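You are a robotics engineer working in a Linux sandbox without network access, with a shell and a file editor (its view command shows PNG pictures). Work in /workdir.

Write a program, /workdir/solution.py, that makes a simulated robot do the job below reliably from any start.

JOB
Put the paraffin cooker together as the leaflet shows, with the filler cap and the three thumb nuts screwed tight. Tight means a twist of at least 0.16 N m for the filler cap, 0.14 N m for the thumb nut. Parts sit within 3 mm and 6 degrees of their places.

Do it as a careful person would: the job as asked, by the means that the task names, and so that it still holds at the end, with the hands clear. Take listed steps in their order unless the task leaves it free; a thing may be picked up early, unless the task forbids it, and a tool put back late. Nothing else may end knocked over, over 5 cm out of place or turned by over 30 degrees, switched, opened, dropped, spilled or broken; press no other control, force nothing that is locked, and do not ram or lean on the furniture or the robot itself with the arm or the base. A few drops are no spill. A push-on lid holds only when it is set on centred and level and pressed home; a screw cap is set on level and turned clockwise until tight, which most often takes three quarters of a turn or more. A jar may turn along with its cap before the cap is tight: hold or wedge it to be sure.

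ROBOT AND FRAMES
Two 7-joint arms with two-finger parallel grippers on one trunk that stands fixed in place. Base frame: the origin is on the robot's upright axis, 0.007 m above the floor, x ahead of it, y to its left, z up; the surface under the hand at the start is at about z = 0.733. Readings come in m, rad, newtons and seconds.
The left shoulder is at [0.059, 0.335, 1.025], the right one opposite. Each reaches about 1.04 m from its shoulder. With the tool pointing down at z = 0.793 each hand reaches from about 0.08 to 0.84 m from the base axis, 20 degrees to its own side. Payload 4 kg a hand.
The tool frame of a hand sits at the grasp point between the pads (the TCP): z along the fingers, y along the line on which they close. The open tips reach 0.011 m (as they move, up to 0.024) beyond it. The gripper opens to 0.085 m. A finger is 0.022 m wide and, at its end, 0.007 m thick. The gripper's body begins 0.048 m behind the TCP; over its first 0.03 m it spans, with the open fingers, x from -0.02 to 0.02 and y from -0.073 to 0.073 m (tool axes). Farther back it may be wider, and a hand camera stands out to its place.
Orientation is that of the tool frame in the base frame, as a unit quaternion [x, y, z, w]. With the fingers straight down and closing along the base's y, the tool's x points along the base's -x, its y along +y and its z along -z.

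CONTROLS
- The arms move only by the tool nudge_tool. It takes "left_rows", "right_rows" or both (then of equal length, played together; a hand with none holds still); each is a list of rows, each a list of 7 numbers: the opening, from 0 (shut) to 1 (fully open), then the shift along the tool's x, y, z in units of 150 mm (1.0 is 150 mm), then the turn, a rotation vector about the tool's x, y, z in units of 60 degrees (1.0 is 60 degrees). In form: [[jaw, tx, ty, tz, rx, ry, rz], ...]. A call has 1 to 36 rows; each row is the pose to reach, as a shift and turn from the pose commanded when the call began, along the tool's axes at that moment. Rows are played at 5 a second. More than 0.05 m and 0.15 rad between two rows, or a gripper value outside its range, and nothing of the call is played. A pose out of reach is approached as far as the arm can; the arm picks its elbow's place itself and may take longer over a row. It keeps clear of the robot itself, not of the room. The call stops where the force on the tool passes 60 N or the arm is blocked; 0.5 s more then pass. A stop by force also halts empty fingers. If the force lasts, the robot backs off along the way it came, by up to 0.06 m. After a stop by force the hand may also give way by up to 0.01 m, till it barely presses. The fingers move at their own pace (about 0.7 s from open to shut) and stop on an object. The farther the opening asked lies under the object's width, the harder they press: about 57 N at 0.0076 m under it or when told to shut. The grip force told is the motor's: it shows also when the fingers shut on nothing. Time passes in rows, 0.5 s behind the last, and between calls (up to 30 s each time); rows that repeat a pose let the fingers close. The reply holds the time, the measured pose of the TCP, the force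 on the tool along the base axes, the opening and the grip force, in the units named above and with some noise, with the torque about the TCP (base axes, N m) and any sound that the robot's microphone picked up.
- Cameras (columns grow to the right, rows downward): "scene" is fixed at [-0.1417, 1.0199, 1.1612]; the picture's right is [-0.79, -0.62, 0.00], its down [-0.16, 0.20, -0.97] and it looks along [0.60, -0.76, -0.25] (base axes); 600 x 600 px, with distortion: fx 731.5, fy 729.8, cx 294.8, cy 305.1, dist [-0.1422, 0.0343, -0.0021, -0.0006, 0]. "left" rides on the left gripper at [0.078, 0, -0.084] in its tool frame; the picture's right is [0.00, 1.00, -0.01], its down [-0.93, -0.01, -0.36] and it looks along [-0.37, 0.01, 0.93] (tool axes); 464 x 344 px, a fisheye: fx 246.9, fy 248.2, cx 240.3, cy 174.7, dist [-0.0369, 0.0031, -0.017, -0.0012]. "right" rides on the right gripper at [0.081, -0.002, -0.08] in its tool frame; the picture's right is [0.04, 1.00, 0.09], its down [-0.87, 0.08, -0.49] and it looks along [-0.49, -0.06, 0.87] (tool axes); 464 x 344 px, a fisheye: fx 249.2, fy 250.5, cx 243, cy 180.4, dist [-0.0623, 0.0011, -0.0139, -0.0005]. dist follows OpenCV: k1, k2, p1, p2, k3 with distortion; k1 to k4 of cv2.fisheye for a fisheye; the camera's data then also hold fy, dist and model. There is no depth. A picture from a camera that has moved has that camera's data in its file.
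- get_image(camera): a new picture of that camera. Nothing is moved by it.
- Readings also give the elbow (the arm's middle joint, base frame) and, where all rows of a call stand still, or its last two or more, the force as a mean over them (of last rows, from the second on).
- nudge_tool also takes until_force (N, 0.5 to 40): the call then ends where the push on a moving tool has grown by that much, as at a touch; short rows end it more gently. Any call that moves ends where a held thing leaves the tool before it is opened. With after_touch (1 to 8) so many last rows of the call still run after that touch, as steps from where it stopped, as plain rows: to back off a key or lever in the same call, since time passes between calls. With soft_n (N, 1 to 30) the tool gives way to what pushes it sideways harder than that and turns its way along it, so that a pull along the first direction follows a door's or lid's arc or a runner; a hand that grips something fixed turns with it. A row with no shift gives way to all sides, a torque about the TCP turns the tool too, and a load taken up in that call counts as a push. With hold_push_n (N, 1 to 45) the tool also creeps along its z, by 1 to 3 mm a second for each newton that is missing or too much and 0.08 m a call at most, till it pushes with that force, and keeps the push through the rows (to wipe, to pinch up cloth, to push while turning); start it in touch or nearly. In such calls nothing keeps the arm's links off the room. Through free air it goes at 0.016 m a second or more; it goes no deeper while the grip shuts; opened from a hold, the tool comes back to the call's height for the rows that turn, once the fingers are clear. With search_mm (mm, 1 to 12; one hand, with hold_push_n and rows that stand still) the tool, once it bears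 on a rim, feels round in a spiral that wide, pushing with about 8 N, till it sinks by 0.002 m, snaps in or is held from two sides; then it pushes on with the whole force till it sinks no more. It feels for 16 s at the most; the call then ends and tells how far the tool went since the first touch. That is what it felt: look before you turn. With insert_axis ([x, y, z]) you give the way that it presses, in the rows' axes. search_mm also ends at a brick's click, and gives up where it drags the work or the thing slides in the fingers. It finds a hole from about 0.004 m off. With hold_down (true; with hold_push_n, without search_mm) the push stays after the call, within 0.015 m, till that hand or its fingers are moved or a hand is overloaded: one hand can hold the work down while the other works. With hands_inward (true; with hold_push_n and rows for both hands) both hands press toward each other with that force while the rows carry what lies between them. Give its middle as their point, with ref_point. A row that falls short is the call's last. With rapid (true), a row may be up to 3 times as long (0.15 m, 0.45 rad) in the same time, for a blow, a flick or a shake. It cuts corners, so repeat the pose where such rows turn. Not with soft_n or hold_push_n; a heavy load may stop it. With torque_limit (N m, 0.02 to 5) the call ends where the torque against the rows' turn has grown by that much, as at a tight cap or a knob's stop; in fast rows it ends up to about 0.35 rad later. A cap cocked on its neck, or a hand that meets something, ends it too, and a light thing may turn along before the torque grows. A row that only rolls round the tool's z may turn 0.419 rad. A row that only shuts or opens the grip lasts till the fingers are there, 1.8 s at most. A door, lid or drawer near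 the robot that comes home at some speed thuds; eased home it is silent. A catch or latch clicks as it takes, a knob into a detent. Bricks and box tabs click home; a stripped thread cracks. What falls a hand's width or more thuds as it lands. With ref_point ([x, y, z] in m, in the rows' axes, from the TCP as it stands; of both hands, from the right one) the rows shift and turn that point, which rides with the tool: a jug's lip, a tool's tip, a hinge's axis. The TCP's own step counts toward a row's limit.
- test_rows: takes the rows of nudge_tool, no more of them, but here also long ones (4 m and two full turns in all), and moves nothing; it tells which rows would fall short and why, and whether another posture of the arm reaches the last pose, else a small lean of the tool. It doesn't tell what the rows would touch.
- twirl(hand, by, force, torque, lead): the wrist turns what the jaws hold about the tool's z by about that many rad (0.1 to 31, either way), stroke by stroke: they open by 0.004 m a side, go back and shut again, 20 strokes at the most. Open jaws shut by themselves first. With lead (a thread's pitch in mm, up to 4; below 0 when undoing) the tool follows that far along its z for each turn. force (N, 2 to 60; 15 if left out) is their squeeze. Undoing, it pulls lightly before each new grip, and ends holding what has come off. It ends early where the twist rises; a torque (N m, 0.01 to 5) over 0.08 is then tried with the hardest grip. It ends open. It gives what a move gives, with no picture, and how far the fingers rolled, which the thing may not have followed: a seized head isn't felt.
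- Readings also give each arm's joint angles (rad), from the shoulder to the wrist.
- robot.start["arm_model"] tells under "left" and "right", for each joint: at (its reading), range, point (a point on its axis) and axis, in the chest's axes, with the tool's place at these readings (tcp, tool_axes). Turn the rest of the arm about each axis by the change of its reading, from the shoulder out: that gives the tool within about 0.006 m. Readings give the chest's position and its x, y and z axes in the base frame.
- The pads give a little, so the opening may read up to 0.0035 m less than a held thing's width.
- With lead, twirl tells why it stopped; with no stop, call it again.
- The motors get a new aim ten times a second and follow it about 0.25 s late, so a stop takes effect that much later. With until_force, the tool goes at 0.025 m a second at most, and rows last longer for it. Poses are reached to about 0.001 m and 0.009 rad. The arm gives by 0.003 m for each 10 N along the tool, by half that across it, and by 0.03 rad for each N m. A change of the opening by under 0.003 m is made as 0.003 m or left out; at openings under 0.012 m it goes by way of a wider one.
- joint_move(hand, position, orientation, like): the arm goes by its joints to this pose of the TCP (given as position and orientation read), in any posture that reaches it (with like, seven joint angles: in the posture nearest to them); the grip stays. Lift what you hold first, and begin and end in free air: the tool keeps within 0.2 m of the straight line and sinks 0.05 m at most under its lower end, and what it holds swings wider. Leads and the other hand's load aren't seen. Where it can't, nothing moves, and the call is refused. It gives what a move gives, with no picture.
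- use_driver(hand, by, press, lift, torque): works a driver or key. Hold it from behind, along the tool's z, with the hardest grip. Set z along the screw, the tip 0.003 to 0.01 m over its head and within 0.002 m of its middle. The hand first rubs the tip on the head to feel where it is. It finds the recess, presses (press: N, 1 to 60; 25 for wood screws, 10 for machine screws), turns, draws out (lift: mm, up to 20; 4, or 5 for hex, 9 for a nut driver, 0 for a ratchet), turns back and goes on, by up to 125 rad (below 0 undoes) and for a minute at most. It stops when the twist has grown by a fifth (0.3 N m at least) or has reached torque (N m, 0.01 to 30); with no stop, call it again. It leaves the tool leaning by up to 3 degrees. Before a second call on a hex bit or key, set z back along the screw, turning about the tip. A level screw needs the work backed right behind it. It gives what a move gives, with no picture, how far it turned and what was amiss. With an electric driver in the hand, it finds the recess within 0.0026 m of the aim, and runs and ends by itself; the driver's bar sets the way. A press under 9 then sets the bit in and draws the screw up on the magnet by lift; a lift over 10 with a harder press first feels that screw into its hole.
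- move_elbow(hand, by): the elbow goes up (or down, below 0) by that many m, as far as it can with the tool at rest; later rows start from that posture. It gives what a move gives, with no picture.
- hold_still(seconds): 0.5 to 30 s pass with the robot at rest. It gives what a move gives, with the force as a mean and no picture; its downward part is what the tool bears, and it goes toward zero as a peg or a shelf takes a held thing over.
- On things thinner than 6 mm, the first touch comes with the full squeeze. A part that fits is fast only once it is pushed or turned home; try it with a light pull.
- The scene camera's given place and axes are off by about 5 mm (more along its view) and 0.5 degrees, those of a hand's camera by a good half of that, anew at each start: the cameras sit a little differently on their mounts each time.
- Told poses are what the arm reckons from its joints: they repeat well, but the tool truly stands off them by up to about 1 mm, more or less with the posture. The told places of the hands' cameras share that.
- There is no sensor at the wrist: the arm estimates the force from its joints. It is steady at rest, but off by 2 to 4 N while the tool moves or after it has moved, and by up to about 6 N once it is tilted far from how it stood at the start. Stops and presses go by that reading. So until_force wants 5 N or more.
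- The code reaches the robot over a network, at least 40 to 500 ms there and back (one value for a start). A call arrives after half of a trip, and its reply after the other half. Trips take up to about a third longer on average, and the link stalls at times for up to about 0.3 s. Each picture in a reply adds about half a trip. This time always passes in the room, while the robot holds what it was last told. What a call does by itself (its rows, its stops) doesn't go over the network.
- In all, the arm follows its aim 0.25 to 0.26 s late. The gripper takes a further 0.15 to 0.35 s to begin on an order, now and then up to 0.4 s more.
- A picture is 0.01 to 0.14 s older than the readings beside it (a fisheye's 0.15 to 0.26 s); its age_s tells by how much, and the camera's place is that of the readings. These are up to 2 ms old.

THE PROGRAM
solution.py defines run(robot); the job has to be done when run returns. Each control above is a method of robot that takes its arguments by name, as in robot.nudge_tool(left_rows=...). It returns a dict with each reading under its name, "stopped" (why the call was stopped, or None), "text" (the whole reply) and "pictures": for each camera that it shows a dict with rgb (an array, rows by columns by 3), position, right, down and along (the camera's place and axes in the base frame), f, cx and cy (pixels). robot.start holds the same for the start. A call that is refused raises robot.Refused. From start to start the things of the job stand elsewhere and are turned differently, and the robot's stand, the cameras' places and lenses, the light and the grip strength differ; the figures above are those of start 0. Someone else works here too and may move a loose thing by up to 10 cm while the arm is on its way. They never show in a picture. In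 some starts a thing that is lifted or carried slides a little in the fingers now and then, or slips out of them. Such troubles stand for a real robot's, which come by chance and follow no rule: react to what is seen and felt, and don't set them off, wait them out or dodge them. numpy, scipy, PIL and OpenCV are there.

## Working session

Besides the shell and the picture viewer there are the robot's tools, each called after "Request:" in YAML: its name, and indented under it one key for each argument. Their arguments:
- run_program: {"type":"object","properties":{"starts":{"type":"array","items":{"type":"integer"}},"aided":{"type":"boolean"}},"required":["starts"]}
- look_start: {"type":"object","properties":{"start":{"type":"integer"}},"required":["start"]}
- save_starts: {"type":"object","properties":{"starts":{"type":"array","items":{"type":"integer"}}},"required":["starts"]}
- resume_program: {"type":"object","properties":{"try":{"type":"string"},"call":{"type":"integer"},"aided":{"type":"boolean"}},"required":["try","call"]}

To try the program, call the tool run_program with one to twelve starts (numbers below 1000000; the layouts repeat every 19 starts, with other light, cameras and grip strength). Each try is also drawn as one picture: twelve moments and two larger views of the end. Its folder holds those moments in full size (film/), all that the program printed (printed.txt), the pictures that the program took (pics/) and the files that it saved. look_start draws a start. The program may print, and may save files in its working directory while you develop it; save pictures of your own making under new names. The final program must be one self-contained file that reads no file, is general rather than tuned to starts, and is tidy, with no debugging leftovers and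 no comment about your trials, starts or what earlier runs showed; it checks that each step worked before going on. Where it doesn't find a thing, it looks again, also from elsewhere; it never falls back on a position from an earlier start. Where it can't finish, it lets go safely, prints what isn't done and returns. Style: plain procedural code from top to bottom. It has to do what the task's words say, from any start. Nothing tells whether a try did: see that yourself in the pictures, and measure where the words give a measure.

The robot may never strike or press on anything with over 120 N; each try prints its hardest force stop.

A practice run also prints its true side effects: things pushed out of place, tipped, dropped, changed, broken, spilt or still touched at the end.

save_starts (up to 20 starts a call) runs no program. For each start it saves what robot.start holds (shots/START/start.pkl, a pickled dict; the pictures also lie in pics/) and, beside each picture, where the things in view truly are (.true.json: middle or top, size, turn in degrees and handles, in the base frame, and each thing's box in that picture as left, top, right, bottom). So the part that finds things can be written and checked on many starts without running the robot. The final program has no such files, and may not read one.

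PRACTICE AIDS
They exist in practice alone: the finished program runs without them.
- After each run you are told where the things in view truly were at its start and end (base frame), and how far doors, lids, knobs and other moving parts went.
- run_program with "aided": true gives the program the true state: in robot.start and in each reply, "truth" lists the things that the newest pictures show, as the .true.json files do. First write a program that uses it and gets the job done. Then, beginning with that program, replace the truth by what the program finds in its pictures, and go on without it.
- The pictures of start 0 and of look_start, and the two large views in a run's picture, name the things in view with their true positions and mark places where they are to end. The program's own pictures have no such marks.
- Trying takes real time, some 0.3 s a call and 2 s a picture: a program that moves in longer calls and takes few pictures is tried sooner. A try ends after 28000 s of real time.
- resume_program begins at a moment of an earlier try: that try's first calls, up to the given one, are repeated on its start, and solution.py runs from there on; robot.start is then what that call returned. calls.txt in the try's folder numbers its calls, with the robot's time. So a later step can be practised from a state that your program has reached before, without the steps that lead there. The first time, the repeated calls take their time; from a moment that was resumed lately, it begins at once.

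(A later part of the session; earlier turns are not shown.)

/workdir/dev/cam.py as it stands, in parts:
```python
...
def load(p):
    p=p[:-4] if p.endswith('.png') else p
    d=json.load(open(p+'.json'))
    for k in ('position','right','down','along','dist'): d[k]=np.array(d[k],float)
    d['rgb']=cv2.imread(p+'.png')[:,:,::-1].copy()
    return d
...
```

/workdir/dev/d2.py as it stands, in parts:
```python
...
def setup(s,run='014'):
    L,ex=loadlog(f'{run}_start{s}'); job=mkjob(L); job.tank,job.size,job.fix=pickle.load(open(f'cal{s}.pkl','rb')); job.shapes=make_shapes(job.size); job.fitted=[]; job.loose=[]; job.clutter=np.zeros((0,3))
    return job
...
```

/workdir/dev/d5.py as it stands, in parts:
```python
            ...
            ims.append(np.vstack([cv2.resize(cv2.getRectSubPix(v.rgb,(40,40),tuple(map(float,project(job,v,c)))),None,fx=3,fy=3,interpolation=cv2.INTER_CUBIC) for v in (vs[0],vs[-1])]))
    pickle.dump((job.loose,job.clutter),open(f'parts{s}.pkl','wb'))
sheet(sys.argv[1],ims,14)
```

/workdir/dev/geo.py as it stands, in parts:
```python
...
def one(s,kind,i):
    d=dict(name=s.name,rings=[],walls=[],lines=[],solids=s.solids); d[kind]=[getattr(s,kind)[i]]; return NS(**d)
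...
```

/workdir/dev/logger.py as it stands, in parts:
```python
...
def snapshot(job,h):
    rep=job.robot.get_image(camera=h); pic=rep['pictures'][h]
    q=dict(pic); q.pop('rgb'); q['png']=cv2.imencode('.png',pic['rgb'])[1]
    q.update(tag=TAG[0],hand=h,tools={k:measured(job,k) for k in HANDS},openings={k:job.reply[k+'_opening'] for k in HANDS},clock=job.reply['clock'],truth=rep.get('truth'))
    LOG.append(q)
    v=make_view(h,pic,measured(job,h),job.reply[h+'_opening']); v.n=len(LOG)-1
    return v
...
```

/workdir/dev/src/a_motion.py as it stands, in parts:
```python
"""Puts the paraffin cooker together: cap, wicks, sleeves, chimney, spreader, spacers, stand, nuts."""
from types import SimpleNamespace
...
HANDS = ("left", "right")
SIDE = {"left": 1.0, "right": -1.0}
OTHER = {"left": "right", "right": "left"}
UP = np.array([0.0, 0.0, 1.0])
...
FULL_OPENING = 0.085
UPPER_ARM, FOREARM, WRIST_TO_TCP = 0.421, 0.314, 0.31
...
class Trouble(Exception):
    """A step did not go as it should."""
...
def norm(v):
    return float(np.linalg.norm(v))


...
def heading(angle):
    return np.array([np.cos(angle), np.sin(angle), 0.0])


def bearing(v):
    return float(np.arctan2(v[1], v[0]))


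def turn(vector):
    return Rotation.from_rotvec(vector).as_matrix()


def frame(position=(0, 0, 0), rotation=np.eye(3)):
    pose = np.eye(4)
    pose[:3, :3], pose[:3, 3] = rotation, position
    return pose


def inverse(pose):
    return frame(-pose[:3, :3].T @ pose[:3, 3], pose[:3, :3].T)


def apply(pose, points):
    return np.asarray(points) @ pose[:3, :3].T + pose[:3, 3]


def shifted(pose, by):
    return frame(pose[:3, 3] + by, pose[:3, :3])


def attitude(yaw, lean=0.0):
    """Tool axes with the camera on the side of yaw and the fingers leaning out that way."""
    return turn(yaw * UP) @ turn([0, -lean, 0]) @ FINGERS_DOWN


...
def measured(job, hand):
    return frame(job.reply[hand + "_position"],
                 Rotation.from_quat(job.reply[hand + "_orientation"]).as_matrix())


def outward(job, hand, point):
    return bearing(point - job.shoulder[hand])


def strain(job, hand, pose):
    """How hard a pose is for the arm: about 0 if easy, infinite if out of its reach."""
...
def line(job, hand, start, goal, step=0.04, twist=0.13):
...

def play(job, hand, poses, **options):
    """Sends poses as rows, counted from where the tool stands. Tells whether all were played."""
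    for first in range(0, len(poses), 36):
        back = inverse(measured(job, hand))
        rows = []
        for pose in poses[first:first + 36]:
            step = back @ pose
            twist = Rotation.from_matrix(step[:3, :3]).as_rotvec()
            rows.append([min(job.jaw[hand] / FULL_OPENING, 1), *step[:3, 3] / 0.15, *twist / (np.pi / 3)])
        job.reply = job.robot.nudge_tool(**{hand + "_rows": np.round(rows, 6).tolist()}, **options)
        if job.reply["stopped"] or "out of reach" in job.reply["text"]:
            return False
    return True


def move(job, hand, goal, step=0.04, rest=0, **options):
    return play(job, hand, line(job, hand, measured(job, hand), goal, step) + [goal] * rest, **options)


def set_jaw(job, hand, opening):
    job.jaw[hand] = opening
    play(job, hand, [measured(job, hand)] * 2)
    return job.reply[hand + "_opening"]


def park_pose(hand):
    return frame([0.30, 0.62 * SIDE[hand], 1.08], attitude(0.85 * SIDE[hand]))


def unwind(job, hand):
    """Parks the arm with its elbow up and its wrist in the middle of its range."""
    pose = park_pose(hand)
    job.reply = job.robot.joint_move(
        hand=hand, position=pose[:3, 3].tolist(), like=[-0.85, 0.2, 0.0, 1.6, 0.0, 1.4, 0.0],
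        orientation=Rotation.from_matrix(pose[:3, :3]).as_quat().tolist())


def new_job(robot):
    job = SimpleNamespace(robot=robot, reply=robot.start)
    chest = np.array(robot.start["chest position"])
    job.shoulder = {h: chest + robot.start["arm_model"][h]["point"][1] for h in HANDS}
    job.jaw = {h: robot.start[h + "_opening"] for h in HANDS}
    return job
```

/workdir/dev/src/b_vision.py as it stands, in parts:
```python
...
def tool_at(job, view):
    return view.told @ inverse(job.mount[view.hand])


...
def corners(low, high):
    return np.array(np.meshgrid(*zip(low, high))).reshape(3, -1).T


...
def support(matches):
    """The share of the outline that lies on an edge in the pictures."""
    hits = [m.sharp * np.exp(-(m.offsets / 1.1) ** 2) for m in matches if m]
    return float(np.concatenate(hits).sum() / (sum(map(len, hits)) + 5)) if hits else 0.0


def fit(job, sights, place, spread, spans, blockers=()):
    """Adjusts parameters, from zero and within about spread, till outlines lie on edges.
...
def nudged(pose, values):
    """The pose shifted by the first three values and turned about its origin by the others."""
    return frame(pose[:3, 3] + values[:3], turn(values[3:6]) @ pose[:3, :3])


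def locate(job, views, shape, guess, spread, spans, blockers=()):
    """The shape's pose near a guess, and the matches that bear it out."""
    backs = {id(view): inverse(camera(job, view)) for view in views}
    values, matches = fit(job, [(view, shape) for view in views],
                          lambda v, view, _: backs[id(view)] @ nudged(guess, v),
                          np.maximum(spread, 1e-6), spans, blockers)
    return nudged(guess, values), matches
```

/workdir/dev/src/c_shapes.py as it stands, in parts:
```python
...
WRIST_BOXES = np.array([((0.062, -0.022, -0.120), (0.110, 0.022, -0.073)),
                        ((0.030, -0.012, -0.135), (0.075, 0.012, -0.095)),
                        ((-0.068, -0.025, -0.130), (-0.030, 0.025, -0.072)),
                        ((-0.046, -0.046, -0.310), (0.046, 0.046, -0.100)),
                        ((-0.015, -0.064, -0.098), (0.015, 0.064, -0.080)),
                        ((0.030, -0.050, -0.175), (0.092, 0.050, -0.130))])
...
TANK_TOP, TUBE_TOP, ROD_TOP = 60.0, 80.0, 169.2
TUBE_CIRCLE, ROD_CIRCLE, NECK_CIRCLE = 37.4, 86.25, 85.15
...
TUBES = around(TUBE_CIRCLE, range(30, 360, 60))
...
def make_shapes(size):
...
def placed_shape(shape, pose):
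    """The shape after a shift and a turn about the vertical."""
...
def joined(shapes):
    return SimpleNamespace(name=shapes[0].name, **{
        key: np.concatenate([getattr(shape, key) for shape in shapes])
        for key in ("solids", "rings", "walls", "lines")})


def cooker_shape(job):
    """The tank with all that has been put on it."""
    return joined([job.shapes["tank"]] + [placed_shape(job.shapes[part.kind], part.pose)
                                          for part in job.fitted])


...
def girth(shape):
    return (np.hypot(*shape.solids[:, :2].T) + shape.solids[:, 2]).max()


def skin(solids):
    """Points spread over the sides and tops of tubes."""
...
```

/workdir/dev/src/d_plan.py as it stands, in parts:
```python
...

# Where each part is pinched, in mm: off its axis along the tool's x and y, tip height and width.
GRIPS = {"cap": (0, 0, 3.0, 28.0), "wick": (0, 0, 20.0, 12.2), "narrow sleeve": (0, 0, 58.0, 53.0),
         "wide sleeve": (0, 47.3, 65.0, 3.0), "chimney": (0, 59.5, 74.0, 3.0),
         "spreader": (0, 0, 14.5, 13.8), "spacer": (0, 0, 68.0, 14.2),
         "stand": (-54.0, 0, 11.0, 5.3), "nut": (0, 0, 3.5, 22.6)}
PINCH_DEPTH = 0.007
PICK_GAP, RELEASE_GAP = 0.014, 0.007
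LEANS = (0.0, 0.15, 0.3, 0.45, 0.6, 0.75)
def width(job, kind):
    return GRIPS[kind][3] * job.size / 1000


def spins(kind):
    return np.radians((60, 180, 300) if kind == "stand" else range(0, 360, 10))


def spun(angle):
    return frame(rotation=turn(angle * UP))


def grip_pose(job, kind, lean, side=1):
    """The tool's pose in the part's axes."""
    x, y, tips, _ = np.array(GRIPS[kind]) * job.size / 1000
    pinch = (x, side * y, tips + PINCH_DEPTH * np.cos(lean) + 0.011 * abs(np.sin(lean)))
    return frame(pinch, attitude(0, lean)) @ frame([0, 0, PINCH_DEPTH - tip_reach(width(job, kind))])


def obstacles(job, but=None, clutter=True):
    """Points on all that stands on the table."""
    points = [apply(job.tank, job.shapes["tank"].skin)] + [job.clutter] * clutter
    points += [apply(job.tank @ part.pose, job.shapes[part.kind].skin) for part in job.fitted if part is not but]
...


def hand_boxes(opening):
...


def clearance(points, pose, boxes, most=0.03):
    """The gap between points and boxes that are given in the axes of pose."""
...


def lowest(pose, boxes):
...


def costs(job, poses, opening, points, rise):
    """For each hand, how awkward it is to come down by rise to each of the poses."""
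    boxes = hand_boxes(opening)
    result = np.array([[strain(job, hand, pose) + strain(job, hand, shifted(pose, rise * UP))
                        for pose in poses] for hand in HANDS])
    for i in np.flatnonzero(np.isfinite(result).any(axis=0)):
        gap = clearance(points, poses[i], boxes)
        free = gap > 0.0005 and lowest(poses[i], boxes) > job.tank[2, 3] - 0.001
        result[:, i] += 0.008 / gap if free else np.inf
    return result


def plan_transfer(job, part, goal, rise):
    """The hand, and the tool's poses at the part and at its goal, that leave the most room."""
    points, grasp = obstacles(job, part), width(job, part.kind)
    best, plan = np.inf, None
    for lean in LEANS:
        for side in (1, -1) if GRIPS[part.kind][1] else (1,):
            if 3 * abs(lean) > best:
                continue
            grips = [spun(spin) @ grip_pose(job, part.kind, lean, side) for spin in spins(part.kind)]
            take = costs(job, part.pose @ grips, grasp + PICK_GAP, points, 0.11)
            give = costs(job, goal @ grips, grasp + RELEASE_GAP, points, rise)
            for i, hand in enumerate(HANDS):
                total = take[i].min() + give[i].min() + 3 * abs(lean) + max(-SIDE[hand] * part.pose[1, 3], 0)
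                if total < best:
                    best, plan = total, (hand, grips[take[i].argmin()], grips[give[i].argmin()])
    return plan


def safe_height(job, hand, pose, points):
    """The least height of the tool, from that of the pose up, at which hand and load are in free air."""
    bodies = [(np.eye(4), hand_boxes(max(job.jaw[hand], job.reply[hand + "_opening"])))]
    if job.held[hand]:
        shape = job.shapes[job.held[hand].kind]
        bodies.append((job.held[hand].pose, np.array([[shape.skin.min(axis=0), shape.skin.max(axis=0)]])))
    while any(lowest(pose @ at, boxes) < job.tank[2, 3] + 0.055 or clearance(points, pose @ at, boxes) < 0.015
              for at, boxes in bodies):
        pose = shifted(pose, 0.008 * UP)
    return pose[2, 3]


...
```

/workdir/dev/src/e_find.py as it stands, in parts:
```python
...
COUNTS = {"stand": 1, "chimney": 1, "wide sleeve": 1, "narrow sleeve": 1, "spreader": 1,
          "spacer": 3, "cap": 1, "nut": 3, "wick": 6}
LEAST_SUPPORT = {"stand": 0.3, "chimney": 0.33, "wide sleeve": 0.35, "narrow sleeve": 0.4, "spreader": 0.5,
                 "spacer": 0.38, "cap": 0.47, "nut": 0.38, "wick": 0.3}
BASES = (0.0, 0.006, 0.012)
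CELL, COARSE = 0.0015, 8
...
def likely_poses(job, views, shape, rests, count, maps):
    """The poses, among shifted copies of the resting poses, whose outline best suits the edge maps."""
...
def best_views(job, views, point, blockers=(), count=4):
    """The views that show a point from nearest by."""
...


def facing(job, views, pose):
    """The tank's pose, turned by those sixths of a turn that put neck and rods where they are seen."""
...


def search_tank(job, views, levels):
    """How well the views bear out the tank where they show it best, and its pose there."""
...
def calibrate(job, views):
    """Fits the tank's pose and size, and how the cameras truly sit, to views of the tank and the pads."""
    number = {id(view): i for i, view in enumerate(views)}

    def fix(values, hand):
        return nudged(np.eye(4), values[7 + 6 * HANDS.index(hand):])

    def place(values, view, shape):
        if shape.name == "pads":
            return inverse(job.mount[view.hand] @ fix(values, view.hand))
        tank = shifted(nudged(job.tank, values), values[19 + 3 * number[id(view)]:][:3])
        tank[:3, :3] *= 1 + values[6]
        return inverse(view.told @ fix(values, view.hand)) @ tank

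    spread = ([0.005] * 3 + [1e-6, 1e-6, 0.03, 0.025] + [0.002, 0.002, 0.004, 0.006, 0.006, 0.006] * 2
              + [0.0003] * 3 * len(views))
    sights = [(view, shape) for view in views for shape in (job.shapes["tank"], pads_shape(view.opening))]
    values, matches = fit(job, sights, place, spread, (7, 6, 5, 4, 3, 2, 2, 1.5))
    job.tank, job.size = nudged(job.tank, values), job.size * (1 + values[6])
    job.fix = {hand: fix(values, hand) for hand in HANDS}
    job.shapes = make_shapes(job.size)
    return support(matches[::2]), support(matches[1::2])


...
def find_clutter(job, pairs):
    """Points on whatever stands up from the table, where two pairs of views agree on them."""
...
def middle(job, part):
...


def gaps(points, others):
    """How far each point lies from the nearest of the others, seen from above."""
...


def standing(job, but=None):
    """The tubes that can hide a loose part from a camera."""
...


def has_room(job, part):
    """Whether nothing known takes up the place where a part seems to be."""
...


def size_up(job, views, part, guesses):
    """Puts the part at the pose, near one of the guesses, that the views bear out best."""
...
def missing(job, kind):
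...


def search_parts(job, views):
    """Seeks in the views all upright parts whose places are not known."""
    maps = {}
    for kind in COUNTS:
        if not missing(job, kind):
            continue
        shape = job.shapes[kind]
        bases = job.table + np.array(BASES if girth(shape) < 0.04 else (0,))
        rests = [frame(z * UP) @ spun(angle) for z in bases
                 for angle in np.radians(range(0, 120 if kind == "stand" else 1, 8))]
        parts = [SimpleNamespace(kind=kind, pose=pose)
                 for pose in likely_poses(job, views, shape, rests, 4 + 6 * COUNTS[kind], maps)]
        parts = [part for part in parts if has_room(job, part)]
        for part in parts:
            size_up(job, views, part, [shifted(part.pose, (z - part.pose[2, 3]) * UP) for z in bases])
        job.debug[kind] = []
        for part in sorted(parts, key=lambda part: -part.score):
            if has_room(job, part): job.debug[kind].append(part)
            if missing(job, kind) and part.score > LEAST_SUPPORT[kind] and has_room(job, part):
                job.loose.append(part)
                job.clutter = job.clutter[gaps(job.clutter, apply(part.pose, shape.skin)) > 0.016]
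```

```bash
cd /workdir/dev; python - <<'E'
s=open('src/a_motion.py').read()
old=s[s.index('def play('):]
new='''def play(job, hand, poses, **options):
    """Sends poses as rows, counted from where the tool stands. Tells whether it got to the last."""
    for first in range(0, len(poses), 36):
        back = inverse(measured(job, hand))
        rows = []
        for pose in poses[first:first + 36]:
            step = back @ pose
            twist = Rotation.from_matrix(step[:3, :3]).as_rotvec()
            rows.append([min(job.jaw[hand] / FULL_OPENING, 1), *step[:3, 3] / 0.15, *twist / (np.pi / 3)])
        job.reply = job.robot.nudge_tool(**{hand + "_rows": np.round(rows, 6).tolist()}, **options)
        part = job.held[hand]
        if part and ("left the tool" in (job.reply["stopped"] or "") or job.reply[hand + "_opening"] < 0.001):
            job.held[hand] = None
            raise Trouble(f"the {part.kind} slipped out of the fingers")
        short, askew = difference(measured(job, hand), pose)
        if job.reply["stopped"] or short > 0.006 or askew > 0.06:
            return False
    return True


def move(job, hand, goal, step=0.04, rest=0, **options):
    return play(job, hand, line(job, hand, measured(job, hand), goal, step) + [goal] * rest, **options)


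def rise(job, hand, by, step=0.015):
    move(job, hand, shifted(measured(job, hand), by * UP), step, rest=2)


def set_jaw(job, hand, opening):
    job.jaw[hand] = opening
    play(job, hand, [measured(job, hand)] * 2)
    return job.reply[hand + "_opening"]


def park_pose(hand):
    return frame([0.30, 0.62 * SIDE[hand], 1.08], attitude(0.85 * SIDE[hand]))


def unwind(job, hand):
    """Parks the arm with its elbow up and its wrist in the middle of its range."""
    pose = park_pose(hand)
    job.reply = job.robot.joint_move(
        hand=hand, position=pose[:3, 3].tolist(), like=[-0.85, 0.2, 0.0, 1.6, 0.0, 1.4, 0.0],
        orientation=Rotation.from_matrix(pose[:3, :3]).as_quat().tolist())
'''
s=s.replace(old,new).replace('''def attitude(''','''def difference(pose, other):
    """The distance and the angle between two poses."""
    return norm((pose - other)[:3, 3]), Rotation.from_matrix(pose[:3, :3] @ other[:3, :3].T).magnitude()


def spun(angle):
    return frame(rotation=turn(angle * UP))


def attitude(''')
open('src/a_motion.py','w').write(s)

s=open('src/d_plan.py').read()
s=s.replace('''def spun(angle):
    return frame(rotation=turn(angle * UP))


''','').replace('"chimney": (0, 59.5, 74.0, 3.0)','"chimney": (0, 59.5, 69.0, 3.0)')
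old=s[s.index('def safe_height'):]
new='''def safe_height(job, hand, pose, points, floor):
    """The least height of the tool, from that of the pose up, at which hand and load are in free air."""
    bodies = [(np.eye(4), hand_boxes(max(job.jaw[hand], job.reply[hand + "_opening"])))]
    if job.held[hand]:
        shape = job.shapes[job.held[hand].kind]
        bodies.append((job.held[hand].pose, np.array([[shape.skin.min(axis=0), shape.skin.max(axis=0)]])))
    while any(lowest(pose @ at, boxes) < job.table + floor or clearance(points, pose @ at, boxes) < 0.015
              for at, boxes in bodies):
        pose = shifted(pose, 0.008 * UP)
    return pose[2, 3]


def travel(job, hand, goal):
    """Goes to the goal, or as low over it as is safe, rising over what stands in the way."""
    start = measured(job, hand)
    points = np.concatenate([obstacles(job), hand_points(job, OTHER[hand], measured(job, OTHER[hand]))])
    way = [start] + line(job, hand, start, goal, step=0.03)
    heights = np.array([safe_height(job, hand, pose, points, 0.11 if norm((pose - goal)[:2, 3]) > 0.05 else 0.055)
                        for pose in way])
    heights = np.minimum(np.maximum.accumulate(heights), np.maximum.accumulate(heights[::-1])[::-1])
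    poses = [start]
    for i, pose in enumerate(way):
        raised = shifted(pose, (heights[max(i - 1, 0):i + 2].max() - pose[2, 3]) * UP)
        poses += line(job, hand, poses[-1], raised, twist=0.135) + [raised] * (i in (0, len(way) - 1))
    if not play(job, hand, poses[1:] + poses[-1:]):
        raise Trouble(f"the {hand} arm did not get where it should")


def park(job, hand):
    if difference(measured(job, hand), park_pose(hand))[0] > 0.02:
        travel(job, hand, park_pose(hand))
        unwind(job, hand)


def hand_points(job, hand, pose):
    """Points on the hand and along the forearm."""
    points = np.concatenate([corners(*box) for box in (*WRIST_BOXES, ((-0.02, -0.04, -0.04), (0.02, 0.04, 0.02)))])
    points = apply(pose, np.concatenate([points, (points[::2] + points[1::2]) / 2]))
    wrist = apply(pose, [0, 0, -WRIST_TO_TCP])
    return np.concatenate([points, np.linspace(wrist, (wrist + job.shoulder[hand]) / 2 + 0.2 * UP, 6)])


def plan_stroke(job, hand, part, seat):
    """The longest clockwise run of grips, in the tank's axes, that the hand can turn a part through."""
    points, best = obstacles(job, part), []
    first = outward(job, hand, (job.tank @ seat)[:3, 3]) - bearing(job.tank[:3, 0])
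    for lean in LEANS:
        grips = [shifted(seat, 0.003 * UP) @ spun(first + spin) @ grip_pose(job, part.kind, lean)
                 for spin in np.arange(2.2, -2.25, -0.1)]
        cost = costs(job, job.tank @ grips, width(job, part.kind) + STROKE_GAP, points, 0.04)[HANDS.index(hand)]
        for count in range(len(grips), int(1.4 * len(best)) + 2, -1):
            sums = np.convolve(np.where(cost < 6, cost, 1e6), np.ones(count), "valid")
            if sums.min() < 1e6:
                best = grips[sums.argmin():][:count]
                break
    return best


def drawn_back(pose, share=1.0):
    return pose @ frame([0, 0, -0.07 * share])


def plan_hold(job, hand, sweep):
    """Where the hand can hold a rod or its spacer, well away from the other hand's sweep, and its cost."""
    covered = any(part.kind == "spacer" for part in job.fitted)
    holds = [frame(np.array([*rod, 100 if covered else 125]) * job.size / 1000,
                   attitude(bearing(rod) + np.pi + aslant, lean)) @ frame([0, 0, -0.012])
             for rod in RODS for aslant in np.linspace(-1.8, 1.8, 13) for lean in (0.9, 1.1, 1.3)]
    opening = (0.028 if covered else 0.02)
    points, boxes = obstacles(job), hand_boxes(opening)
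    other = np.concatenate([hand_points(job, OTHER[hand], pose) for pose in sweep])
    best = np.inf, None, opening
    for hold in holds:
        pose = job.tank @ hold
        cost = strain(job, hand, pose) + strain(job, hand, shifted(drawn_back(pose), 0.1 * UP))
        if cost < best[0]:
            apart = clearance(other, pose, boxes, 0.12)
            gap = min(clearance(points, drawn_back(pose, share), boxes) for share in (0, 0.5, 1))
            cost += 0.01 / gap + 0.15 / apart if gap > 0.003 and apart > 0.03 else np.inf
            if cost < best[0]:
                best = cost, hold, opening
    return best


def plan_screwing(job, part, seat):
    """The hand that turns and its grips, and where and how wide open the other hand takes hold."""
    plans = []
    for hand in HANDS:
        stroke = plan_stroke(job, hand, part, seat)
        for grips in (stroke, stroke[:len(stroke) // 2], stroke[len(stroke) // 2:]):
            if len(grips) > 5:
                cost, *hold = plan_hold(job, OTHER[hand], job.tank @ (grips[::3] + grips[-1:]))
                plans.append((cost + 60 / len(grips), hand, grips, *hold))
    cost, *plan = min(plans, key=lambda plan: plan[0], default=[np.inf])
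    if cost == np.inf:
        raise Trouble(f"the hands have no room to screw the {part.kind} on")
    return plan
'''
s=s.replace(old,new).replace("PICK_GAP, RELEASE_GAP = 0.014, 0.007","PICK_GAP, RELEASE_GAP, STROKE_GAP = 0.014, 0.007, 0.01").replace("job.tank[2, 3] - 0.001","job.table - 0.001")
old=s[s.index('def plan_transfer'):s.index('def safe_height')]
new='''def tipped(job, kind, grip):
    """How a part stands in its seat till it is let go.

    No finger fits between the chimney and the wide sleeve, so the chimney is set down on its far edge.
    """
    if kind != "chimney":
        return np.eye(4)
    toward = heading(bearing(apply(grip, 0.018 * UP)))
    edge = -girth(job.shapes[kind]) * toward
    return frame(edge + 0.0006 * toward, turn(0.125 * np.cross(toward, UP))) @ frame(-edge)


def releases(job, kind, grip, goal):
    """The tool's poses that bring a part, held in this grip, to its goal."""
    return [goal @ spun(spin) @ tipped(job, kind, grip) @ grip for spin in spins(kind)]


def plan_transfer(job, part, goal, drop):
    """The cost, the hand and the grip that leave the most room both at the part and at its goal."""
    points, grasp = obstacles(job, part), width(job, part.kind)
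    best = np.inf, None, None
    for lean in LEANS:
        for side in (1, -1) if GRIPS[part.kind][1] else (1,):
            if 3 * lean > best[0]:
                continue
            grips = [spun(spin) @ grip_pose(job, part.kind, lean, side) for spin in spins(part.kind)]
            take = costs(job, part.pose @ grips, grasp + PICK_GAP, points, 0.11)
            give = costs(job, releases(job, part.kind, grips[0], goal), grasp + RELEASE_GAP, points, drop)
            for i, hand in enumerate(HANDS):
                total = take[i].min() + give[i].min() + 3 * lean + max(-SIDE[hand] * part.pose[1, 3], 0)
                if total < best[0]:
                    best = total, hand, grips[take[i].argmin()]
    return best


'''
s=s.replace(old,new)
s=s.replace('''np.radians((60, 180, 300) if kind == "stand" else range(0, 360, 10))''','''np.radians(range(0, 360, 120 if kind == "stand" else 10))''')
s=s.replace('"stand": (-54.0, 0, 11.0, 5.3)','"stand": (54.0, 0, 11.0, 5.3)').replace("return frame(pinch, attitude(0, lean))","return frame(pinch, attitude(np.pi, lean))")
s=s.replace("off its axis along the tool's x and y","off its axis along its x and y")
open('src/d_plan.py','w').write(s)

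s=open('src/e_find.py').read()
old=s[s.index('def search_parts'):]
new='''def candidates(job, views, kind, maps):
    """Upright parts of this kind, wherever the views may show one."""
    shape = job.shapes[kind]
    bases = job.table + np.array(BASES if girth(shape) < 0.04 else (0,))
    rests = [frame(z * UP) @ spun(angle) for z in bases
             for angle in np.radians(range(0, 120 if kind == "stand" else 1, 8))]
    parts = [SimpleNamespace(kind=kind, pose=pose)
             for pose in likely_poses(job, views, shape, rests, 6 + 6 * COUNTS[kind], maps)]
    parts = [part for part in parts if has_room(job, part)]
    for part in parts:
        size_up(job, views, part, [shifted(part.pose, (z - part.pose[2, 3]) * UP) for z in bases])
    return parts


def search_parts(job, views):
    """Seeks in the views all parts whose places are not known, the large ones first."""
    maps = {}
    for kinds in (list(COUNTS)[:6], list(COUNTS)[6:]):
        parts = [part for kind in kinds if missing(job, kind) for part in candidates(job, views, kind, maps)]
        for part in sorted(parts, key=lambda part: -part.score):
            if missing(job, part.kind) and part.score > LEAST_SUPPORT[part.kind] and has_room(job, part):
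                job.loose.append(part)
                job.clutter = job.clutter[gaps(job.clutter, apply(part.pose, job.shapes[part.kind].skin)) > 0.016]
'''
s=s.replace(old,new)
s=s.replace('''LEAST_SUPPORT = {"stand": 0.3, "chimney": 0.33, "wide sleeve": 0.35, "narrow sleeve": 0.4, "spreader": 0.5,
                 "spacer": 0.38, "cap": 0.47, "nut": 0.38, "wick": 0.3}''','''LEAST_SUPPORT = {"tank": 0.3, "stand": 0.3, "chimney": 0.33, "wide sleeve": 0.33, "narrow sleeve": 0.38,
                 "spreader": 0.47, "spacer": 0.35, "cap": 0.4, "nut": 0.36, "wick": 0.27}''')
s=s.replace("    return support(matches[::2]), support(matches[1::2])","    return support(matches[::2])")
open('src/e_find.py','w').write(s)
E
cat > src/f_look.py <<'E'


# ---------------------------------------------------------------- looking

# Rows of camera stations over the table: x, height and lean.
SURVEYS = (((0.44, 0.33, 0.1), (0.58, 0.35, 0.4), (0.72, 0.44, 0.6)),
           ((0.38, 0.30, 0.1), (0.51, 0.31, 0.3), (0.64, 0.31, 0.45), (0.76, 0.33, 0.6)))
BEHIND_CAMERA = frame([-0.08, 0, 0.084])


def look_from(job, hand, pose):
    travel(job, hand, pose)
    return snapshot(job, hand)


def survey(job, stations):
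    """Pictures of the whole table, and the pairs of them that were taken side by side."""
    views, pairs = [], []
    for hand in HANDS:
        park(job, OTHER[hand])
        job.jaw[hand] = FULL_OPENING
        for number, (x, above, lean) in enumerate(stations):
            row = [look_from(job, hand, frame([x, y, job.table + above], attitude(0, lean)) @ BEHIND_CAMERA)
                   for y in SIDE[hand] * np.linspace(0.55, 0.05, 6)[::(-1) ** number]]
            views += row
            pairs += zip(row, row[1:])
        if hand not in job.mount:
            mounts = np.array([inverse(view.read) @ view.told for view in views if view.hand == hand])
            job.mount[hand] = frame(np.median(mounts[:, :3, 3], axis=0),
                                    Rotation.from_matrix(mounts[:, :3, :3]).mean().as_matrix())
    return views, pairs


def look_at_tank(job, hand):
    """Three pictures from over the tank, with the wrist rolled between them."""
    centre = job.tank[:3, 3]
    yaw = outward(job, hand, centre)
    over = min((frame(centre + 0.22 * UP - (0.02 + 0.16 * lean) * heading(yaw), attitude(yaw, lean)) for lean in LEANS),
               key=lambda pose: strain(job, hand, shifted(pose, 0.05 * UP * bool(job.held[hand]))) + 5 * pose[2, 2])
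    park(job, OTHER[hand])
    views = []
    for roll, opening in ((-1.5, FULL_OPENING), (0, 0.05), (1.5, 0.02)):
        if not job.held[hand]:
            job.jaw[hand] = opening
        views.append(look_from(job, hand, over @ spun(roll)))
    return views


def take_stock(job):
    """Finds the tank, the loose parts and what else stands about; looks twice if a thing is missing."""
    views, pairs = [], []
    for stations in SURVEYS:
        more_views, more_pairs = survey(job, stations)
        views, pairs = views + more_views, pairs + more_pairs
        score, pose = search_tank(job, views, [job.table] if job.calibrated else TABLE_LEVELS)
        if score < 0.25:
            continue
        job.tank = pose
        if not job.calibrated:
            close = look_at_tank(job, "right") + look_at_tank(job, "left")
            job.tank = facing(job, close, job.tank)
            far = [view for hand in HANDS for view in best_views(
                job, [view for view in views if view.hand == hand], pose[:3, 3] + 0.06 * UP, count=5)[::2]]
            calibrate(job, close + far)
            job.tank = facing(job, close, job.tank)
            job.calibrated = calibrate(job, close + far) > 0.5
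            if not job.calibrated:
                continue
            job.table, views = job.tank[2, 3], views + close
        job.loose, job.clutter = [], find_clutter(job, pairs)
        job.clutter = job.clutter[gaps(job.clutter, obstacles(job, clutter=False)) > 0.02]
        search_parts(job, views)
        if not any(missing(job, kind) for kind in COUNTS):
            break
    if score < 0.25 or not job.calibrated:
        raise Trouble("the tank is not to be seen")


def see_tank(job, hand, views):
    """Corrects the tank's pose by the views. Tells whether they show it about where it was."""
    part = job.held[hand]
    blockers = placed_shape(job.shapes[part.kind], measured(job, hand) @ part.pose).solids if part else ()
    guess = shifted(job.tank, (job.table - job.tank[2, 3]) * UP)
    pose, matches = locate(job, views, cooker_shape(job), guess, (0.003, 0.003, 0.0003, 0, 0, 0.02),
                           (6, 4, 3, 2, 1.5), blockers)
    if support(matches) > LEAST_SUPPORT["tank"]:
        job.tank = pose
    return support(matches) > LEAST_SUPPORT["tank"]


def see_loose(job, part, views):
    """Corrects a loose part's pose by close views."""
    spread = (0.003, 0.003, 0.002, 0, 0, 0.05 * (part.kind == "stand"))
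    part.pose, matches = locate(job, views, job.shapes[part.kind], part.pose, spread, (5, 4, 3, 2, 1.5),
                                standing(job, part))
    if min(support(matches), 1.3 * support(matches[-1:]) if matches[-1] else 1) < 0.85 * LEAST_SUPPORT[part.kind]:
        raise Trouble(f"the {part.kind} is no longer where it was")


def see_held(job, hand, view):
    """Corrects how the part sits in the fingers, where it can slide and swing but not leave the pads."""
    part, back, pads = job.held[hand], inverse(job.mount[hand] @ job.fix[hand]), frame(0.017 * UP)
    shape = job.shapes[part.kind]
    slack = 8 if GRIPS[part.kind][1] else 1
    spread = np.array([0.003, 0.0003, 0.003, 0.006 * slack, 0.06, 0.006 * slack])

    def pose(values):
        return nudged(pads, values) @ inverse(pads) @ part.pose

    def fitted(start):
        values, matches = fit(job, [(view, shape)], lambda v, *_: back @ pose(start + v), spread, (7, 5, 3, 2, 1.5))
        return support(matches), pose(start + values)

    score, found = fitted(np.zeros(6))
    if score < 1.5 * LEAST_SUPPORT[part.kind]:
        tries = [fitted(start) for start in 1.5 * spread * np.random.default_rng(0).normal(size=(60, 6))]
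        score, found = max(tries + [(score + 0.06, found)], key=lambda result: result[0])
    if score < LEAST_SUPPORT[part.kind]:
        raise Trouble(f"the {part.kind} does not sit in the fingers as it should")
    if girth(shape) > 0.04 or difference(found, part.pose)[0] > 0.0012:
        part.pose = found
E
cat > src/g_work.py <<'E'


# ---------------------------------------------------------------- handling parts

def pick(job, hand, part, grip):
    """Looks at a loose part from close by, takes it in this grip and lifts it."""
    park(job, OTHER[hand])
    job.jaw[hand] = width(job, part.kind) + PICK_GAP
    tool = part.pose @ grip
    aside = (middle(job, part) - (tool @ job.mount[hand])[:3, 3]) * (1, 1, 0)
    stations = [shifted(tool, by + 0.02 * UP) for by in (aside, 0)]
    views = [look_from(job, hand, pose) for pose in stations if strain(job, hand, shifted(pose, 0.09 * UP)) < np.inf]
    see_loose(job, part, views)
    for up in (0.012, 0):
        if not move(job, hand, shifted(part.pose @ grip, up * UP), step=0.005, rest=2 * (up == 0), until_force=10):
            raise Trouble(f"the fingers met something beside the {part.kind}")
    views.append(snapshot(job, hand))
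    see_loose(job, part, views)
    if abs(set_jaw(job, hand, 0) - width(job, part.kind)) > 0.0025:
        raise Trouble(f"the fingers did not close on the {part.kind}")
    job.loose = [other for other in job.loose if other is not part]
    job.held[hand], part.home = part, part.pose
    part.pose = inverse(tool_at(job, views[-1])) @ part.pose
    part.pose[1, 3] = inverse(grip)[1, 3]
    rise(job, hand, 0.025, step=0.01)
    see_held(job, hand, snapshot(job, hand))


def release(job, hand):
    part, job.held[hand] = job.held[hand], None
    set_jaw(job, hand, width(job, part.kind) + (0.026 if part.kind == "chimney" else RELEASE_GAP))
    return part


def lower(job, hand, goal):
    """Lowers the tool toward the goal till it bears on something. Tells how far above the goal that is."""
    above = (measured(job, hand) - goal)[2, 3]
    for up in [up for up in (0.03, 0.012) if up < above - 0.012] + [-0.005]:
        if not move(job, hand, shifted(goal, up * UP), step=0.005 if up > 0 else 0.002, until_force=7):
            break
    return (measured(job, hand) - goal)[2, 3]


def put(job, hand, step):
    """Carries the held part over its seat, lines it up by sight and lowers it in."""
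    part = job.held[hand]

    def choices():
        return releases(job, part.kind, inverse(part.pose), job.tank @ step.seat)

    for offset in ((0, 0, 0), (0, 0, 0), (1, 0, 0), (-1, 0, 0), (0, 1, 0), (0, -1, 0)):
        cost = costs(job, [shifted(pose, 0.004 * UP) for pose in choices()], width(job, part.kind) + RELEASE_GAP,
                     obstacles(job), step.drop - 0.01)[HANDS.index(hand)]
        if cost.min() == np.inf:
            break
        best = cost.argmin()
        view = look_from(job, hand, shifted(choices()[best], (step.mouth + 0.02) * UP))
        see_held(job, hand, view)
        if see_tank(job, hand, [view]):
            move(job, hand, shifted(choices()[best], (step.mouth + 0.012) * UP), step=0.015, rest=2)
            view = snapshot(job, hand)
            see_held(job, hand, view)
        if not see_tank(job, hand, [view]):
            score, pose = search_tank(job, look_at_tank(job, hand), [job.table])
            job.tank = pose if score > LEAST_SUPPORT["tank"] else job.tank
            continue
        goal = choices()[best] @ frame(0.0012 * np.array(offset))
        for up in (0.008, 0.005, 0.003):
            move(job, hand, shifted(goal, (step.mouth + up) * UP))
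        above = lower(job, hand, goal)
        if above > SEATED_WITHIN:
            above = lower(job, hand, goal)
        if above < SEATED_WITHIN:
            release(job, hand).pose = step.seat
            job.fitted.append(part)
            return
        rise(job, hand, step.mouth + 0.012 - above)
    raise Trouble(f"the {part.kind} does not go into its place")


def check_seat(job, hand, part):
    """Looks whether a part that was put in sits in its place."""
    views = [look_from(job, hand, shifted(measured(job, hand), 0.03 * UP))]
    here = measured(job, hand)
    views.append(look_from(job, hand, min((here @ spun(roll) for roll in (-1.2, 1.2)),
                                          key=lambda pose: strain(job, hand, pose))))
    see_tank(job, hand, views)
    others = [placed_shape(job.shapes[other.kind], other.pose) for other in job.fitted if other is not part]
    blockers = placed_shape(joined([job.shapes["tank"]] + others), job.tank).solids
    locate(job, views, job.shapes[part.kind], job.tank @ part.pose,
           (0.002, 0.002, 0.003, 0.03, 0.03, 0.02 * (part.kind == "stand")), (6, 4, 3, 2, 1.5), blockers)


def screw(job, part):
    """Turns a cap or nut down with one hand, stroke by stroke, while the other holds the cooker."""
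    lead, needed = THREADS[part.kind]
    seat = shifted(part.pose, -job.size * lead * needed * UP)
    hand, grips, hold, opening = plan_screwing(job, part, seat)
    holder, wide = OTHER[hand], width(job, part.kind) + STROKE_GAP
    park(job, hand)
    job.jaw[holder] = opening
    travel(job, holder, drawn_back(job.tank @ hold))
    move(job, holder, drawn_back(job.tank @ hold), step=0.02, rest=2)
    if not see_tank(job, holder, [snapshot(job, holder)]):
        raise Trouble("the tank is no longer where it was")
    move(job, holder, job.tank @ hold, step=0.01, until_force=10)
    if not 0.003 < set_jaw(job, holder, 0) < opening - 0.008:
        raise Trouble("the cooker is not held")
    job.jaw[hand] = wide
    if not see_tank(job, hand, [look_from(job, hand, shifted(job.tank @ grips[0], 0.025 * UP))]):
        raise Trouble("the tank is no longer where it was")
    move(job, hand, shifted(job.tank @ grips[0], 0.025 * UP), step=0.015, rest=2)
    see_tank(job, hand, [snapshot(job, hand)])
    if not move(job, hand, job.tank @ grips[0], step=0.005, until_force=10):
        raise Trouble(f"the fingers do not get round the {part.kind}")
    poses, turned, stiff = list(job.tank @ grips), 0.0, 0
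    while stiff < 3 and turned < 1.5 * needed + 8:
        if abs(set_jaw(job, hand, 0) - width(job, part.kind)) > 0.003:
            raise Trouble(f"the fingers did not close on the {part.kind}")
        play(job, hand, poses[:0:-3][::-1], rapid=True, torque_limit=TWIST)
        reached = int(np.argmin([difference(measured(job, hand), pose)[1] for pose in poses]))
        stiff = stiff + 1 if "torque" in (job.reply["stopped"] or "") and reached < 12 else 0
        turned += 0.1 * reached
        job.jaw[hand] = wide
        play(job, hand, [measured(job, hand)] + poses[:reached:3][::-1], rapid=True)
    part.pose = seat
    rise(job, hand, 0.03)
    set_jaw(job, holder, opening)
    move(job, holder, drawn_back(measured(job, holder)), step=0.02)
    park(job, holder)
    check_seat(job, hand, part)
    print(part.kind, "turned", round(turned, 1), "stiff", stiff)


# ---------------------------------------------------------------- the job

# In the leaflet's order: the part, its places on the tank, and the heights of its seat and of the way in (mm).
LEAFLET = (("cap", [(NECK_CIRCLE, 0)], 63.3, 72.2), ("wick", TUBES, 63.0, TUBE_TOP),
           ("narrow sleeve", [(0, 0)], TANK_TOP, 102.0), ("wide sleeve", [(0, 0)], TANK_TOP, 141.5),
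           ("chimney", [(0, 0)], TANK_TOP, 141.5), ("spreader", [(0, 0)], 133.7, 141.5),
           ("spacer", RODS, TANK_TOP, ROD_TOP), ("stand", [(0, 0)], 148.2, ROD_TOP), ("nut", RODS, 162.2, ROD_TOP))
# The lead (m a radian) and the turn (rad) that about takes a thread home.
THREADS = {"cap": (0.00052, 4.5), "nut": (0.000145, 45.0)}
SEATED_WITHIN, TWIST, ATTEMPTS = 0.004, 0.35, 3


def make_steps(job):
    unit = job.size / 1000
    return [SimpleNamespace(kind=kind, seat=frame(unit * np.array([x, y, z])), mouth=unit * (mouth - z),
                            drop=unit * (max(mouth + 40, ROD_TOP + 30) - z))
            for kind, places, z, mouth in LEAFLET for x, y in places]


def let_go(job):
    """Puts back what the hands hold and draws them away."""
    for hand in HANDS:
        part = job.held[hand]
        if part:
            poses = [part.home @ spun(spin) @ inverse(part.pose) for spin in spins(part.kind)]
            goal = poses[costs(job, [shifted(pose, 0.004 * UP) for pose in poses], width(job, part.kind) + RELEASE_GAP,
                               obstacles(job), 0.1)[HANDS.index(hand)].argmin()]
            travel(job, hand, goal)
            lower(job, hand, goal)
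            release(job, hand).pose = part.home
            job.loose.append(part)
        elif job.jaw[hand] == 0:
            set_jaw(job, hand, job.reply[hand + "_opening"] + STROKE_GAP)
            if measured(job, hand)[2, 2] > -0.65:
                move(job, hand, drawn_back(measured(job, hand)), step=0.02)
    for hand in sorted(HANDS, key=lambda hand: -measured(job, hand)[2, 3]):
        park(job, hand)


def fit_part(job, step):
    """Brings a part of the step's kind to its seat."""
    goal = shifted(job.tank @ step.seat, 0.003 * UP)
    plans = [(*plan_transfer(job, part, goal, step.drop), part) for part in job.loose if part.kind == step.kind]
    if not plans:
        raise Trouble(f"no {step.kind} is to be seen")
    cost, hand, grip, part = min(plans, key=lambda plan: plan[0])
    if cost == np.inf:
        raise Trouble(f"no hand gets at the {step.kind}")
    pick(job, hand, part, grip)
    put(job, hand, step)
    check_seat(job, hand, part)


def persist(job, action, *arguments):
    """Does a thing; after trouble it lets go, looks at everything anew and tries again."""
    for attempt in range(ATTEMPTS):
        try:
            if attempt:
                let_go(job)
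                take_stock(job)
            return action(job, *arguments)
        except (Trouble, job.robot.Refused) as trouble:
            print(f"Trouble: {trouble}.")
    raise Trouble("trying again did not help")


def new_job(robot):
    start = robot.start
    return SimpleNamespace(
        robot=robot, reply=start, size=1.0, shapes=make_shapes(1.0), table=np.mean(TABLE_LEVELS), calibrated=False,
        tank=frame(), loose=[], fitted=[], clutter=np.zeros((0, 3)), mount={},
        fix={hand: np.eye(4) for hand in HANDS}, held={hand: None for hand in HANDS},
        jaw={hand: start[hand + "_opening"] for hand in HANDS},
        shoulder={hand: np.add(start["chest position"], start["arm_model"][hand]["point"][1]) for hand in HANDS})


def assemble(job):
    for step in make_steps(job)[len(job.fitted):]:
        persist(job, fit_part, step)
        if step.kind in THREADS:
            persist(job, screw, job.fitted[-1])


def run(robot):
    job = new_job(robot)
    try:
        for hand in HANDS:
            rise(job, hand, 1.1 - measured(job, hand)[2, 3], step=0.04)
            unwind(job, hand)
        take_stock(job)
        assemble(job)
    except (Trouble, robot.Refused) as trouble:
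        print(f"Stopped: {trouble}. Not done:", ", ".join(step.kind for step in make_steps(job)[len(job.fitted):]))
    let_go(job)
E
sed -i 's/^BASES = (0.0, 0.006, 0.012)/TABLE_LEVELS = np.arange(0.716, 0.765, 0.006)\nBASES = (0.0, 0.006, 0.012)/' src/e_find.py
cat > p1.py <<'E'
from d2 import *
st=pickle.load(open('/workdir/shots/0/start.pkl','rb'))
for s in map(int,sys.argv[1:]):
    job=new_job(NS(start=st)); job.tank,job.size,job.fix=pickle.load(open(f'cal{s}.pkl','rb')); job.shapes=make_shapes(job.size); job.table=job.tank[2,3]
    job.loose,job.clutter=pickle.load(open(f'parts{s}.pkl','rb')); t0=time.time(); out=[]
    for step in make_steps(job):
        goal = shifted(job.tank @ step.seat, 0.003 * UP)
        cost,hand,grip,part=min([(*plan_transfer(job, part, goal, step.drop), part) for part in job.loose if part.kind == step.kind],key=lambda p:p[0])
        out.append(f"{step.kind[:3]}:"+(f"{hand[0]}{np.arccos(-grip[2,2]):.2f}/{cost:.1f}" if hand else 'NONE'))
        job.loose=[p for p in job.loose if p is not part]; part.pose=step.seat; job.fitted.append(part)
        if step.kind in THREADS:
            try:
                hand,grips,hold,o=plan_screwing(job,part,shifted(part.pose,-np.prod(THREADS[step.kind])*UP)); out.append(f"[{hand[0]} n{len(grips)} l{np.arccos(-grips[0][2,2]):.2f} h{np.arccos(-hold[2,2]):.1f}]")
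            except Trouble: out.append('[NOSCREW]')
    print(s,job.tank[:2,3].round(2),round(time.time()-t0),' '.join(out).replace('0.00',''),flush=True)
E
export OMP_NUM_THREADS=1; (python p1.py 19 21 22 23 24 25 > /tmp/o1 2>&1 & python p1.py 26 27 28 34 36 37 > /tmp/o2 2>&1; wait); cat /tmp/o1 /tmp/o2
```

```text
/workdir/dev/p1.py:13: RuntimeWarning: invalid value encountered in arccos
  hand,grips,hold,o=plan_screwing(job,part,shifted(part.pose,-np.prod(THREADS[step.kind])*UP)); out.append(f"[{hand[0]} n{len(grips)} l{np.arccos(-grips[0][2,2]):.2f} h{np.arccos(-hold[2,2]):.1f}]")
/workdir/dev/p1.py:9: RuntimeWarning: invalid value encountered in arccos
  out.append(f"{step.kind[:3]}:"+(f"{hand[0]}{np.arccos(-grip[2,2]):.2f}/{cost:.1f}" if hand else 'NONE'))
19 [0.64 0.05] 11 cap:r0.15/2.4 [r n13 lnan h0.9] wic:r0.30/2.3 wic:l0.30/2.6 wic:l0.30/3.1 wic:r0.15/2.3 wic:r0.15/2.0 wic:r0.15/2.3 nar:l0.15/1.3 wid:NONE chi:r0.30/3.1 spr:r0.15/2.2 spa:l0.45/3.0 spa:l/1.8 spa:lnan/2.0 sta:l/0.8 nut:l0.30/2.5 [NOSCREW] nut:l/1.2 [l n15 l h1.1] nut:r/1.1 [r n15 l h1.3]
21 [ 0.57 -0.02] 13 cap:r/1.9 [l n9 l0.15 h1.3] wic:r/1.5 wic:r/1.6 wic:rnan/1.7 wic:l0.15/2.1 wic:l0.15/2.1 wic:rnan/2.0 nar:r0.15/1.5 wid:r0.15/8.7 chi:r0.30/2.7 spr:r/1.0 spa:lnan/1.8 spa:l0.30/2.9 spa:lnan/1.3 sta:l/0.7 nut:lnan/1.1 [r n15 l h1.3] nut:l0.30/2.3 [r n15 l h1.3] nut:r0.15/3.2 [r n15 lnan h1.3]
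22 [ 0.68 -0.06] 8 cap:rnan/1.5 [l n9 l0.15 h1.3] wic:r0.15/1.9 wic:r0.15/2.0 wic:r0.15/2.5 wic:r0.30/2.5 wic:r0.30/3.2 wic:r0.15/2.4 nar:r0.15/1.7 wid:NONE chi:r0.30/2.8 spr:r0.15/2.0 spa:r0.45/3.5 spa:r0.45/3.7 spa:l0.30/2.7 sta:l0.30/1.7 nut:r/1.0 [r n15 l h1.3] nut:r0.45/2.6 [NOSCREW] nut:l0.15/2.0 [NOSCREW]
23 [0.71 0.06] 8 cap:r0.15/2.2 [l n12 l0.15 h1.3] wic:l0.30/2.2 wic:l0.45/3.1 wic:l0.45/3.0 wic:r0.45/3.4 wic:r0.45/3.7 wic:r0.30/3.3 nar:l0.30/1.8 wid:r0.45/8.5 chi:r0.45/3.5 spr:r0.45/2.5 spa:r0.45/3.2 spa:l0.60/3.7 spa:l0.15/2.0 sta:l0.15/1.4 nut:l0.30/1.9 [NOSCREW] nut:l0.45/3.0 [NOSCREW] nut:l/1.7 [l n15 l h1.3]
24 [0.67 0.07] 9 cap:r0.15/1.9 [l n11 l0.15 h1.3] wic:l0.15/1.9 wic:r0.30/2.8 wic:l0.30/2.7 wic:r0.45/3.4 wic:r0.45/3.9 wic:NONE nar:r0.45/2.4 wid:NONE chi:r0.60/3.7 spr:r0.30/2.4 spa:l0.30/3.1 spa:l0.45/3.0 spa:lnan/1.7 sta:l/0.9 nut:l0.15/1.5 [r n15 l h1.3] nut:l0.45/2.5 [NOSCREW] nut:l/1.0 [l n15 l h1.3]
25 [ 0.66 -0.07] 9 cap:r0.30/3.6 [NOSCREW] wic:r0.30/2.5 wic:r0.15/2.3 wic:r0.15/2.2 wic:r/2.0 wic:r0.15/2.2 wic:r0.30/3.0 nar:r0.15/1.5 wid:r0.15/5.4 chi:r0.30/2.7 spr:r0.15/1.7 spa:r0.45/3.2 spa:l0.15/2.1 spa:l0.75/3.8 sta:l0.30/1.8 nut:l0.45/2.5 [NOSCREW] nut:l0.15/1.5 [l n15 l h1.1] nut:r0.45/2.8 [r n15 l h1.3]
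26 [ 0.71 -0.04] 8 cap:r0.15/1.9 [l n9 l0.15 h1.1] wic:r0.15/1.9 wic:r0.15/2.3 wic:r0.30/2.8 wic:r0.30/3.1 wic:l0.30/3.2 wic:r0.30/2.6 nar:r0.30/2.1 wid:NONE chi:r0.45/3.2 spr:r0.30/2.1 spa:r0.30/2.5 spa:r0.60/3.6 spa:l0.30/2.8 sta:l0.30/1.8 nut:r/1.2 [r n15 l h1.3] nut:r0.45/2.6 [NOSCREW] nut:l0.30/2.1 [NOSCREW]
/workdir/dev/p1.py:9: RuntimeWarning: invalid value encountered in arccos
  out.append(f"{step.kind[:3]}:"+(f"{hand[0]}{np.arccos(-grip[2,2]):.2f}/{cost:.1f}" if hand else 'NONE'))
27 [ 0.62 -0.16] 10 cap:r/1.3 [r n10 l0.15 h1.3] wic:r/1.6 wic:r/1.6 wic:rnan/1.9 wic:r/1.8 wic:r/1.9 wic:rnan/2.0 nar:r0.30/1.6 wid:r/5.3 chi:rnan/2.2 spr:rnan/1.1 spa:r0.15/2.1 spa:r0.30/2.4 spa:l0.30/2.3 sta:l0.45/2.5 nut:r/1.0 [r n15 l h1.3] nut:r0.15/2.2 [r n6 l0.15 h1.3] nut:l0.45/2.4 [l n15 l h1.3]
28 [ 0.47 -0.02] 13 cap:r/1.6 [r n13 l h0.9] wic:rnan/1.6 wic:l/1.6 wic:rnan/1.6 wic:rnan/1.6 wic:rnan/1.7 wic:l/1.7 nar:r/0.8 wid:rnan/4.9 chi:rnan/2.1 spr:r/1.1 spa:r/1.7 spa:l/1.8 spa:lnan/1.6 sta:l/0.9 nut:r/1.0 [l n15 l h1.1] nut:lnan/1.0 [r n15 l h1.3] nut:r/2.3 [r n15 l h1.3]
34 [ 0.61 -0.02] 12 cap:r/2.2 [l n14 l0.15 h1.3] wic:rnan/1.6 wic:rnan/1.8 wic:r0.15/2.2 wic:r0.15/2.7 wic:rnan/3.1 wic:r/10.7 nar:r0.15/1.4 wid:rnan/8.9 chi:r0.15/2.4 spr:r/1.7 spa:l0.30/3.7 spa:l0.45/3.3 spa:l/1.3 sta:l/0.9 nut:r/1.0 [r n15 l h1.3] nut:r0.30/2.3 [NOSCREW] nut:l0.45/2.4 [l n15 l h1.3]
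36 [0.57 0.07] 13 cap:rnan/2.0 [r n15 l h0.9] wic:l/1.8 wic:l0.15/2.4 wic:l0.15/2.7 wic:r0.15/2.1 wic:rnan/2.0 wic:r0.15/2.5 nar:r0.15/1.4 wid:r0.15/5.5 chi:r0.30/2.7 spr:r0.15/1.4 spa:l0.30/2.7 spa:l/1.7 spa:l/1.5 sta:l/0.8 nut:l0.15/2.1 [l n15 l h1.3] nut:r0.30/2.1 [l n15 l h1.3] nut:r0.30/2.2 [r n15 l h1.3]
37 [0.46 0.17] 12 cap:r0.30/2.4 [l n15 l0.15 h0.9] wic:r0.15/2.1 wic:r0.15/2.0 wic:r/1.8 wic:r/1.7 wic:r0.15/2.3 wic:r0.30/2.9 nar:l/0.7 wid:NONE chi:l0.15/2.5 spr:l/1.0 spa:l/1.9 spa:l/2.0 spa:lnan/1.4 sta:l/1.0 nut:l/1.3 [l n15 l h1.3] nut:l/1.4 [r n15 l h1.1] nut:r0.45/2.7 [l n15 l h1.3]
```

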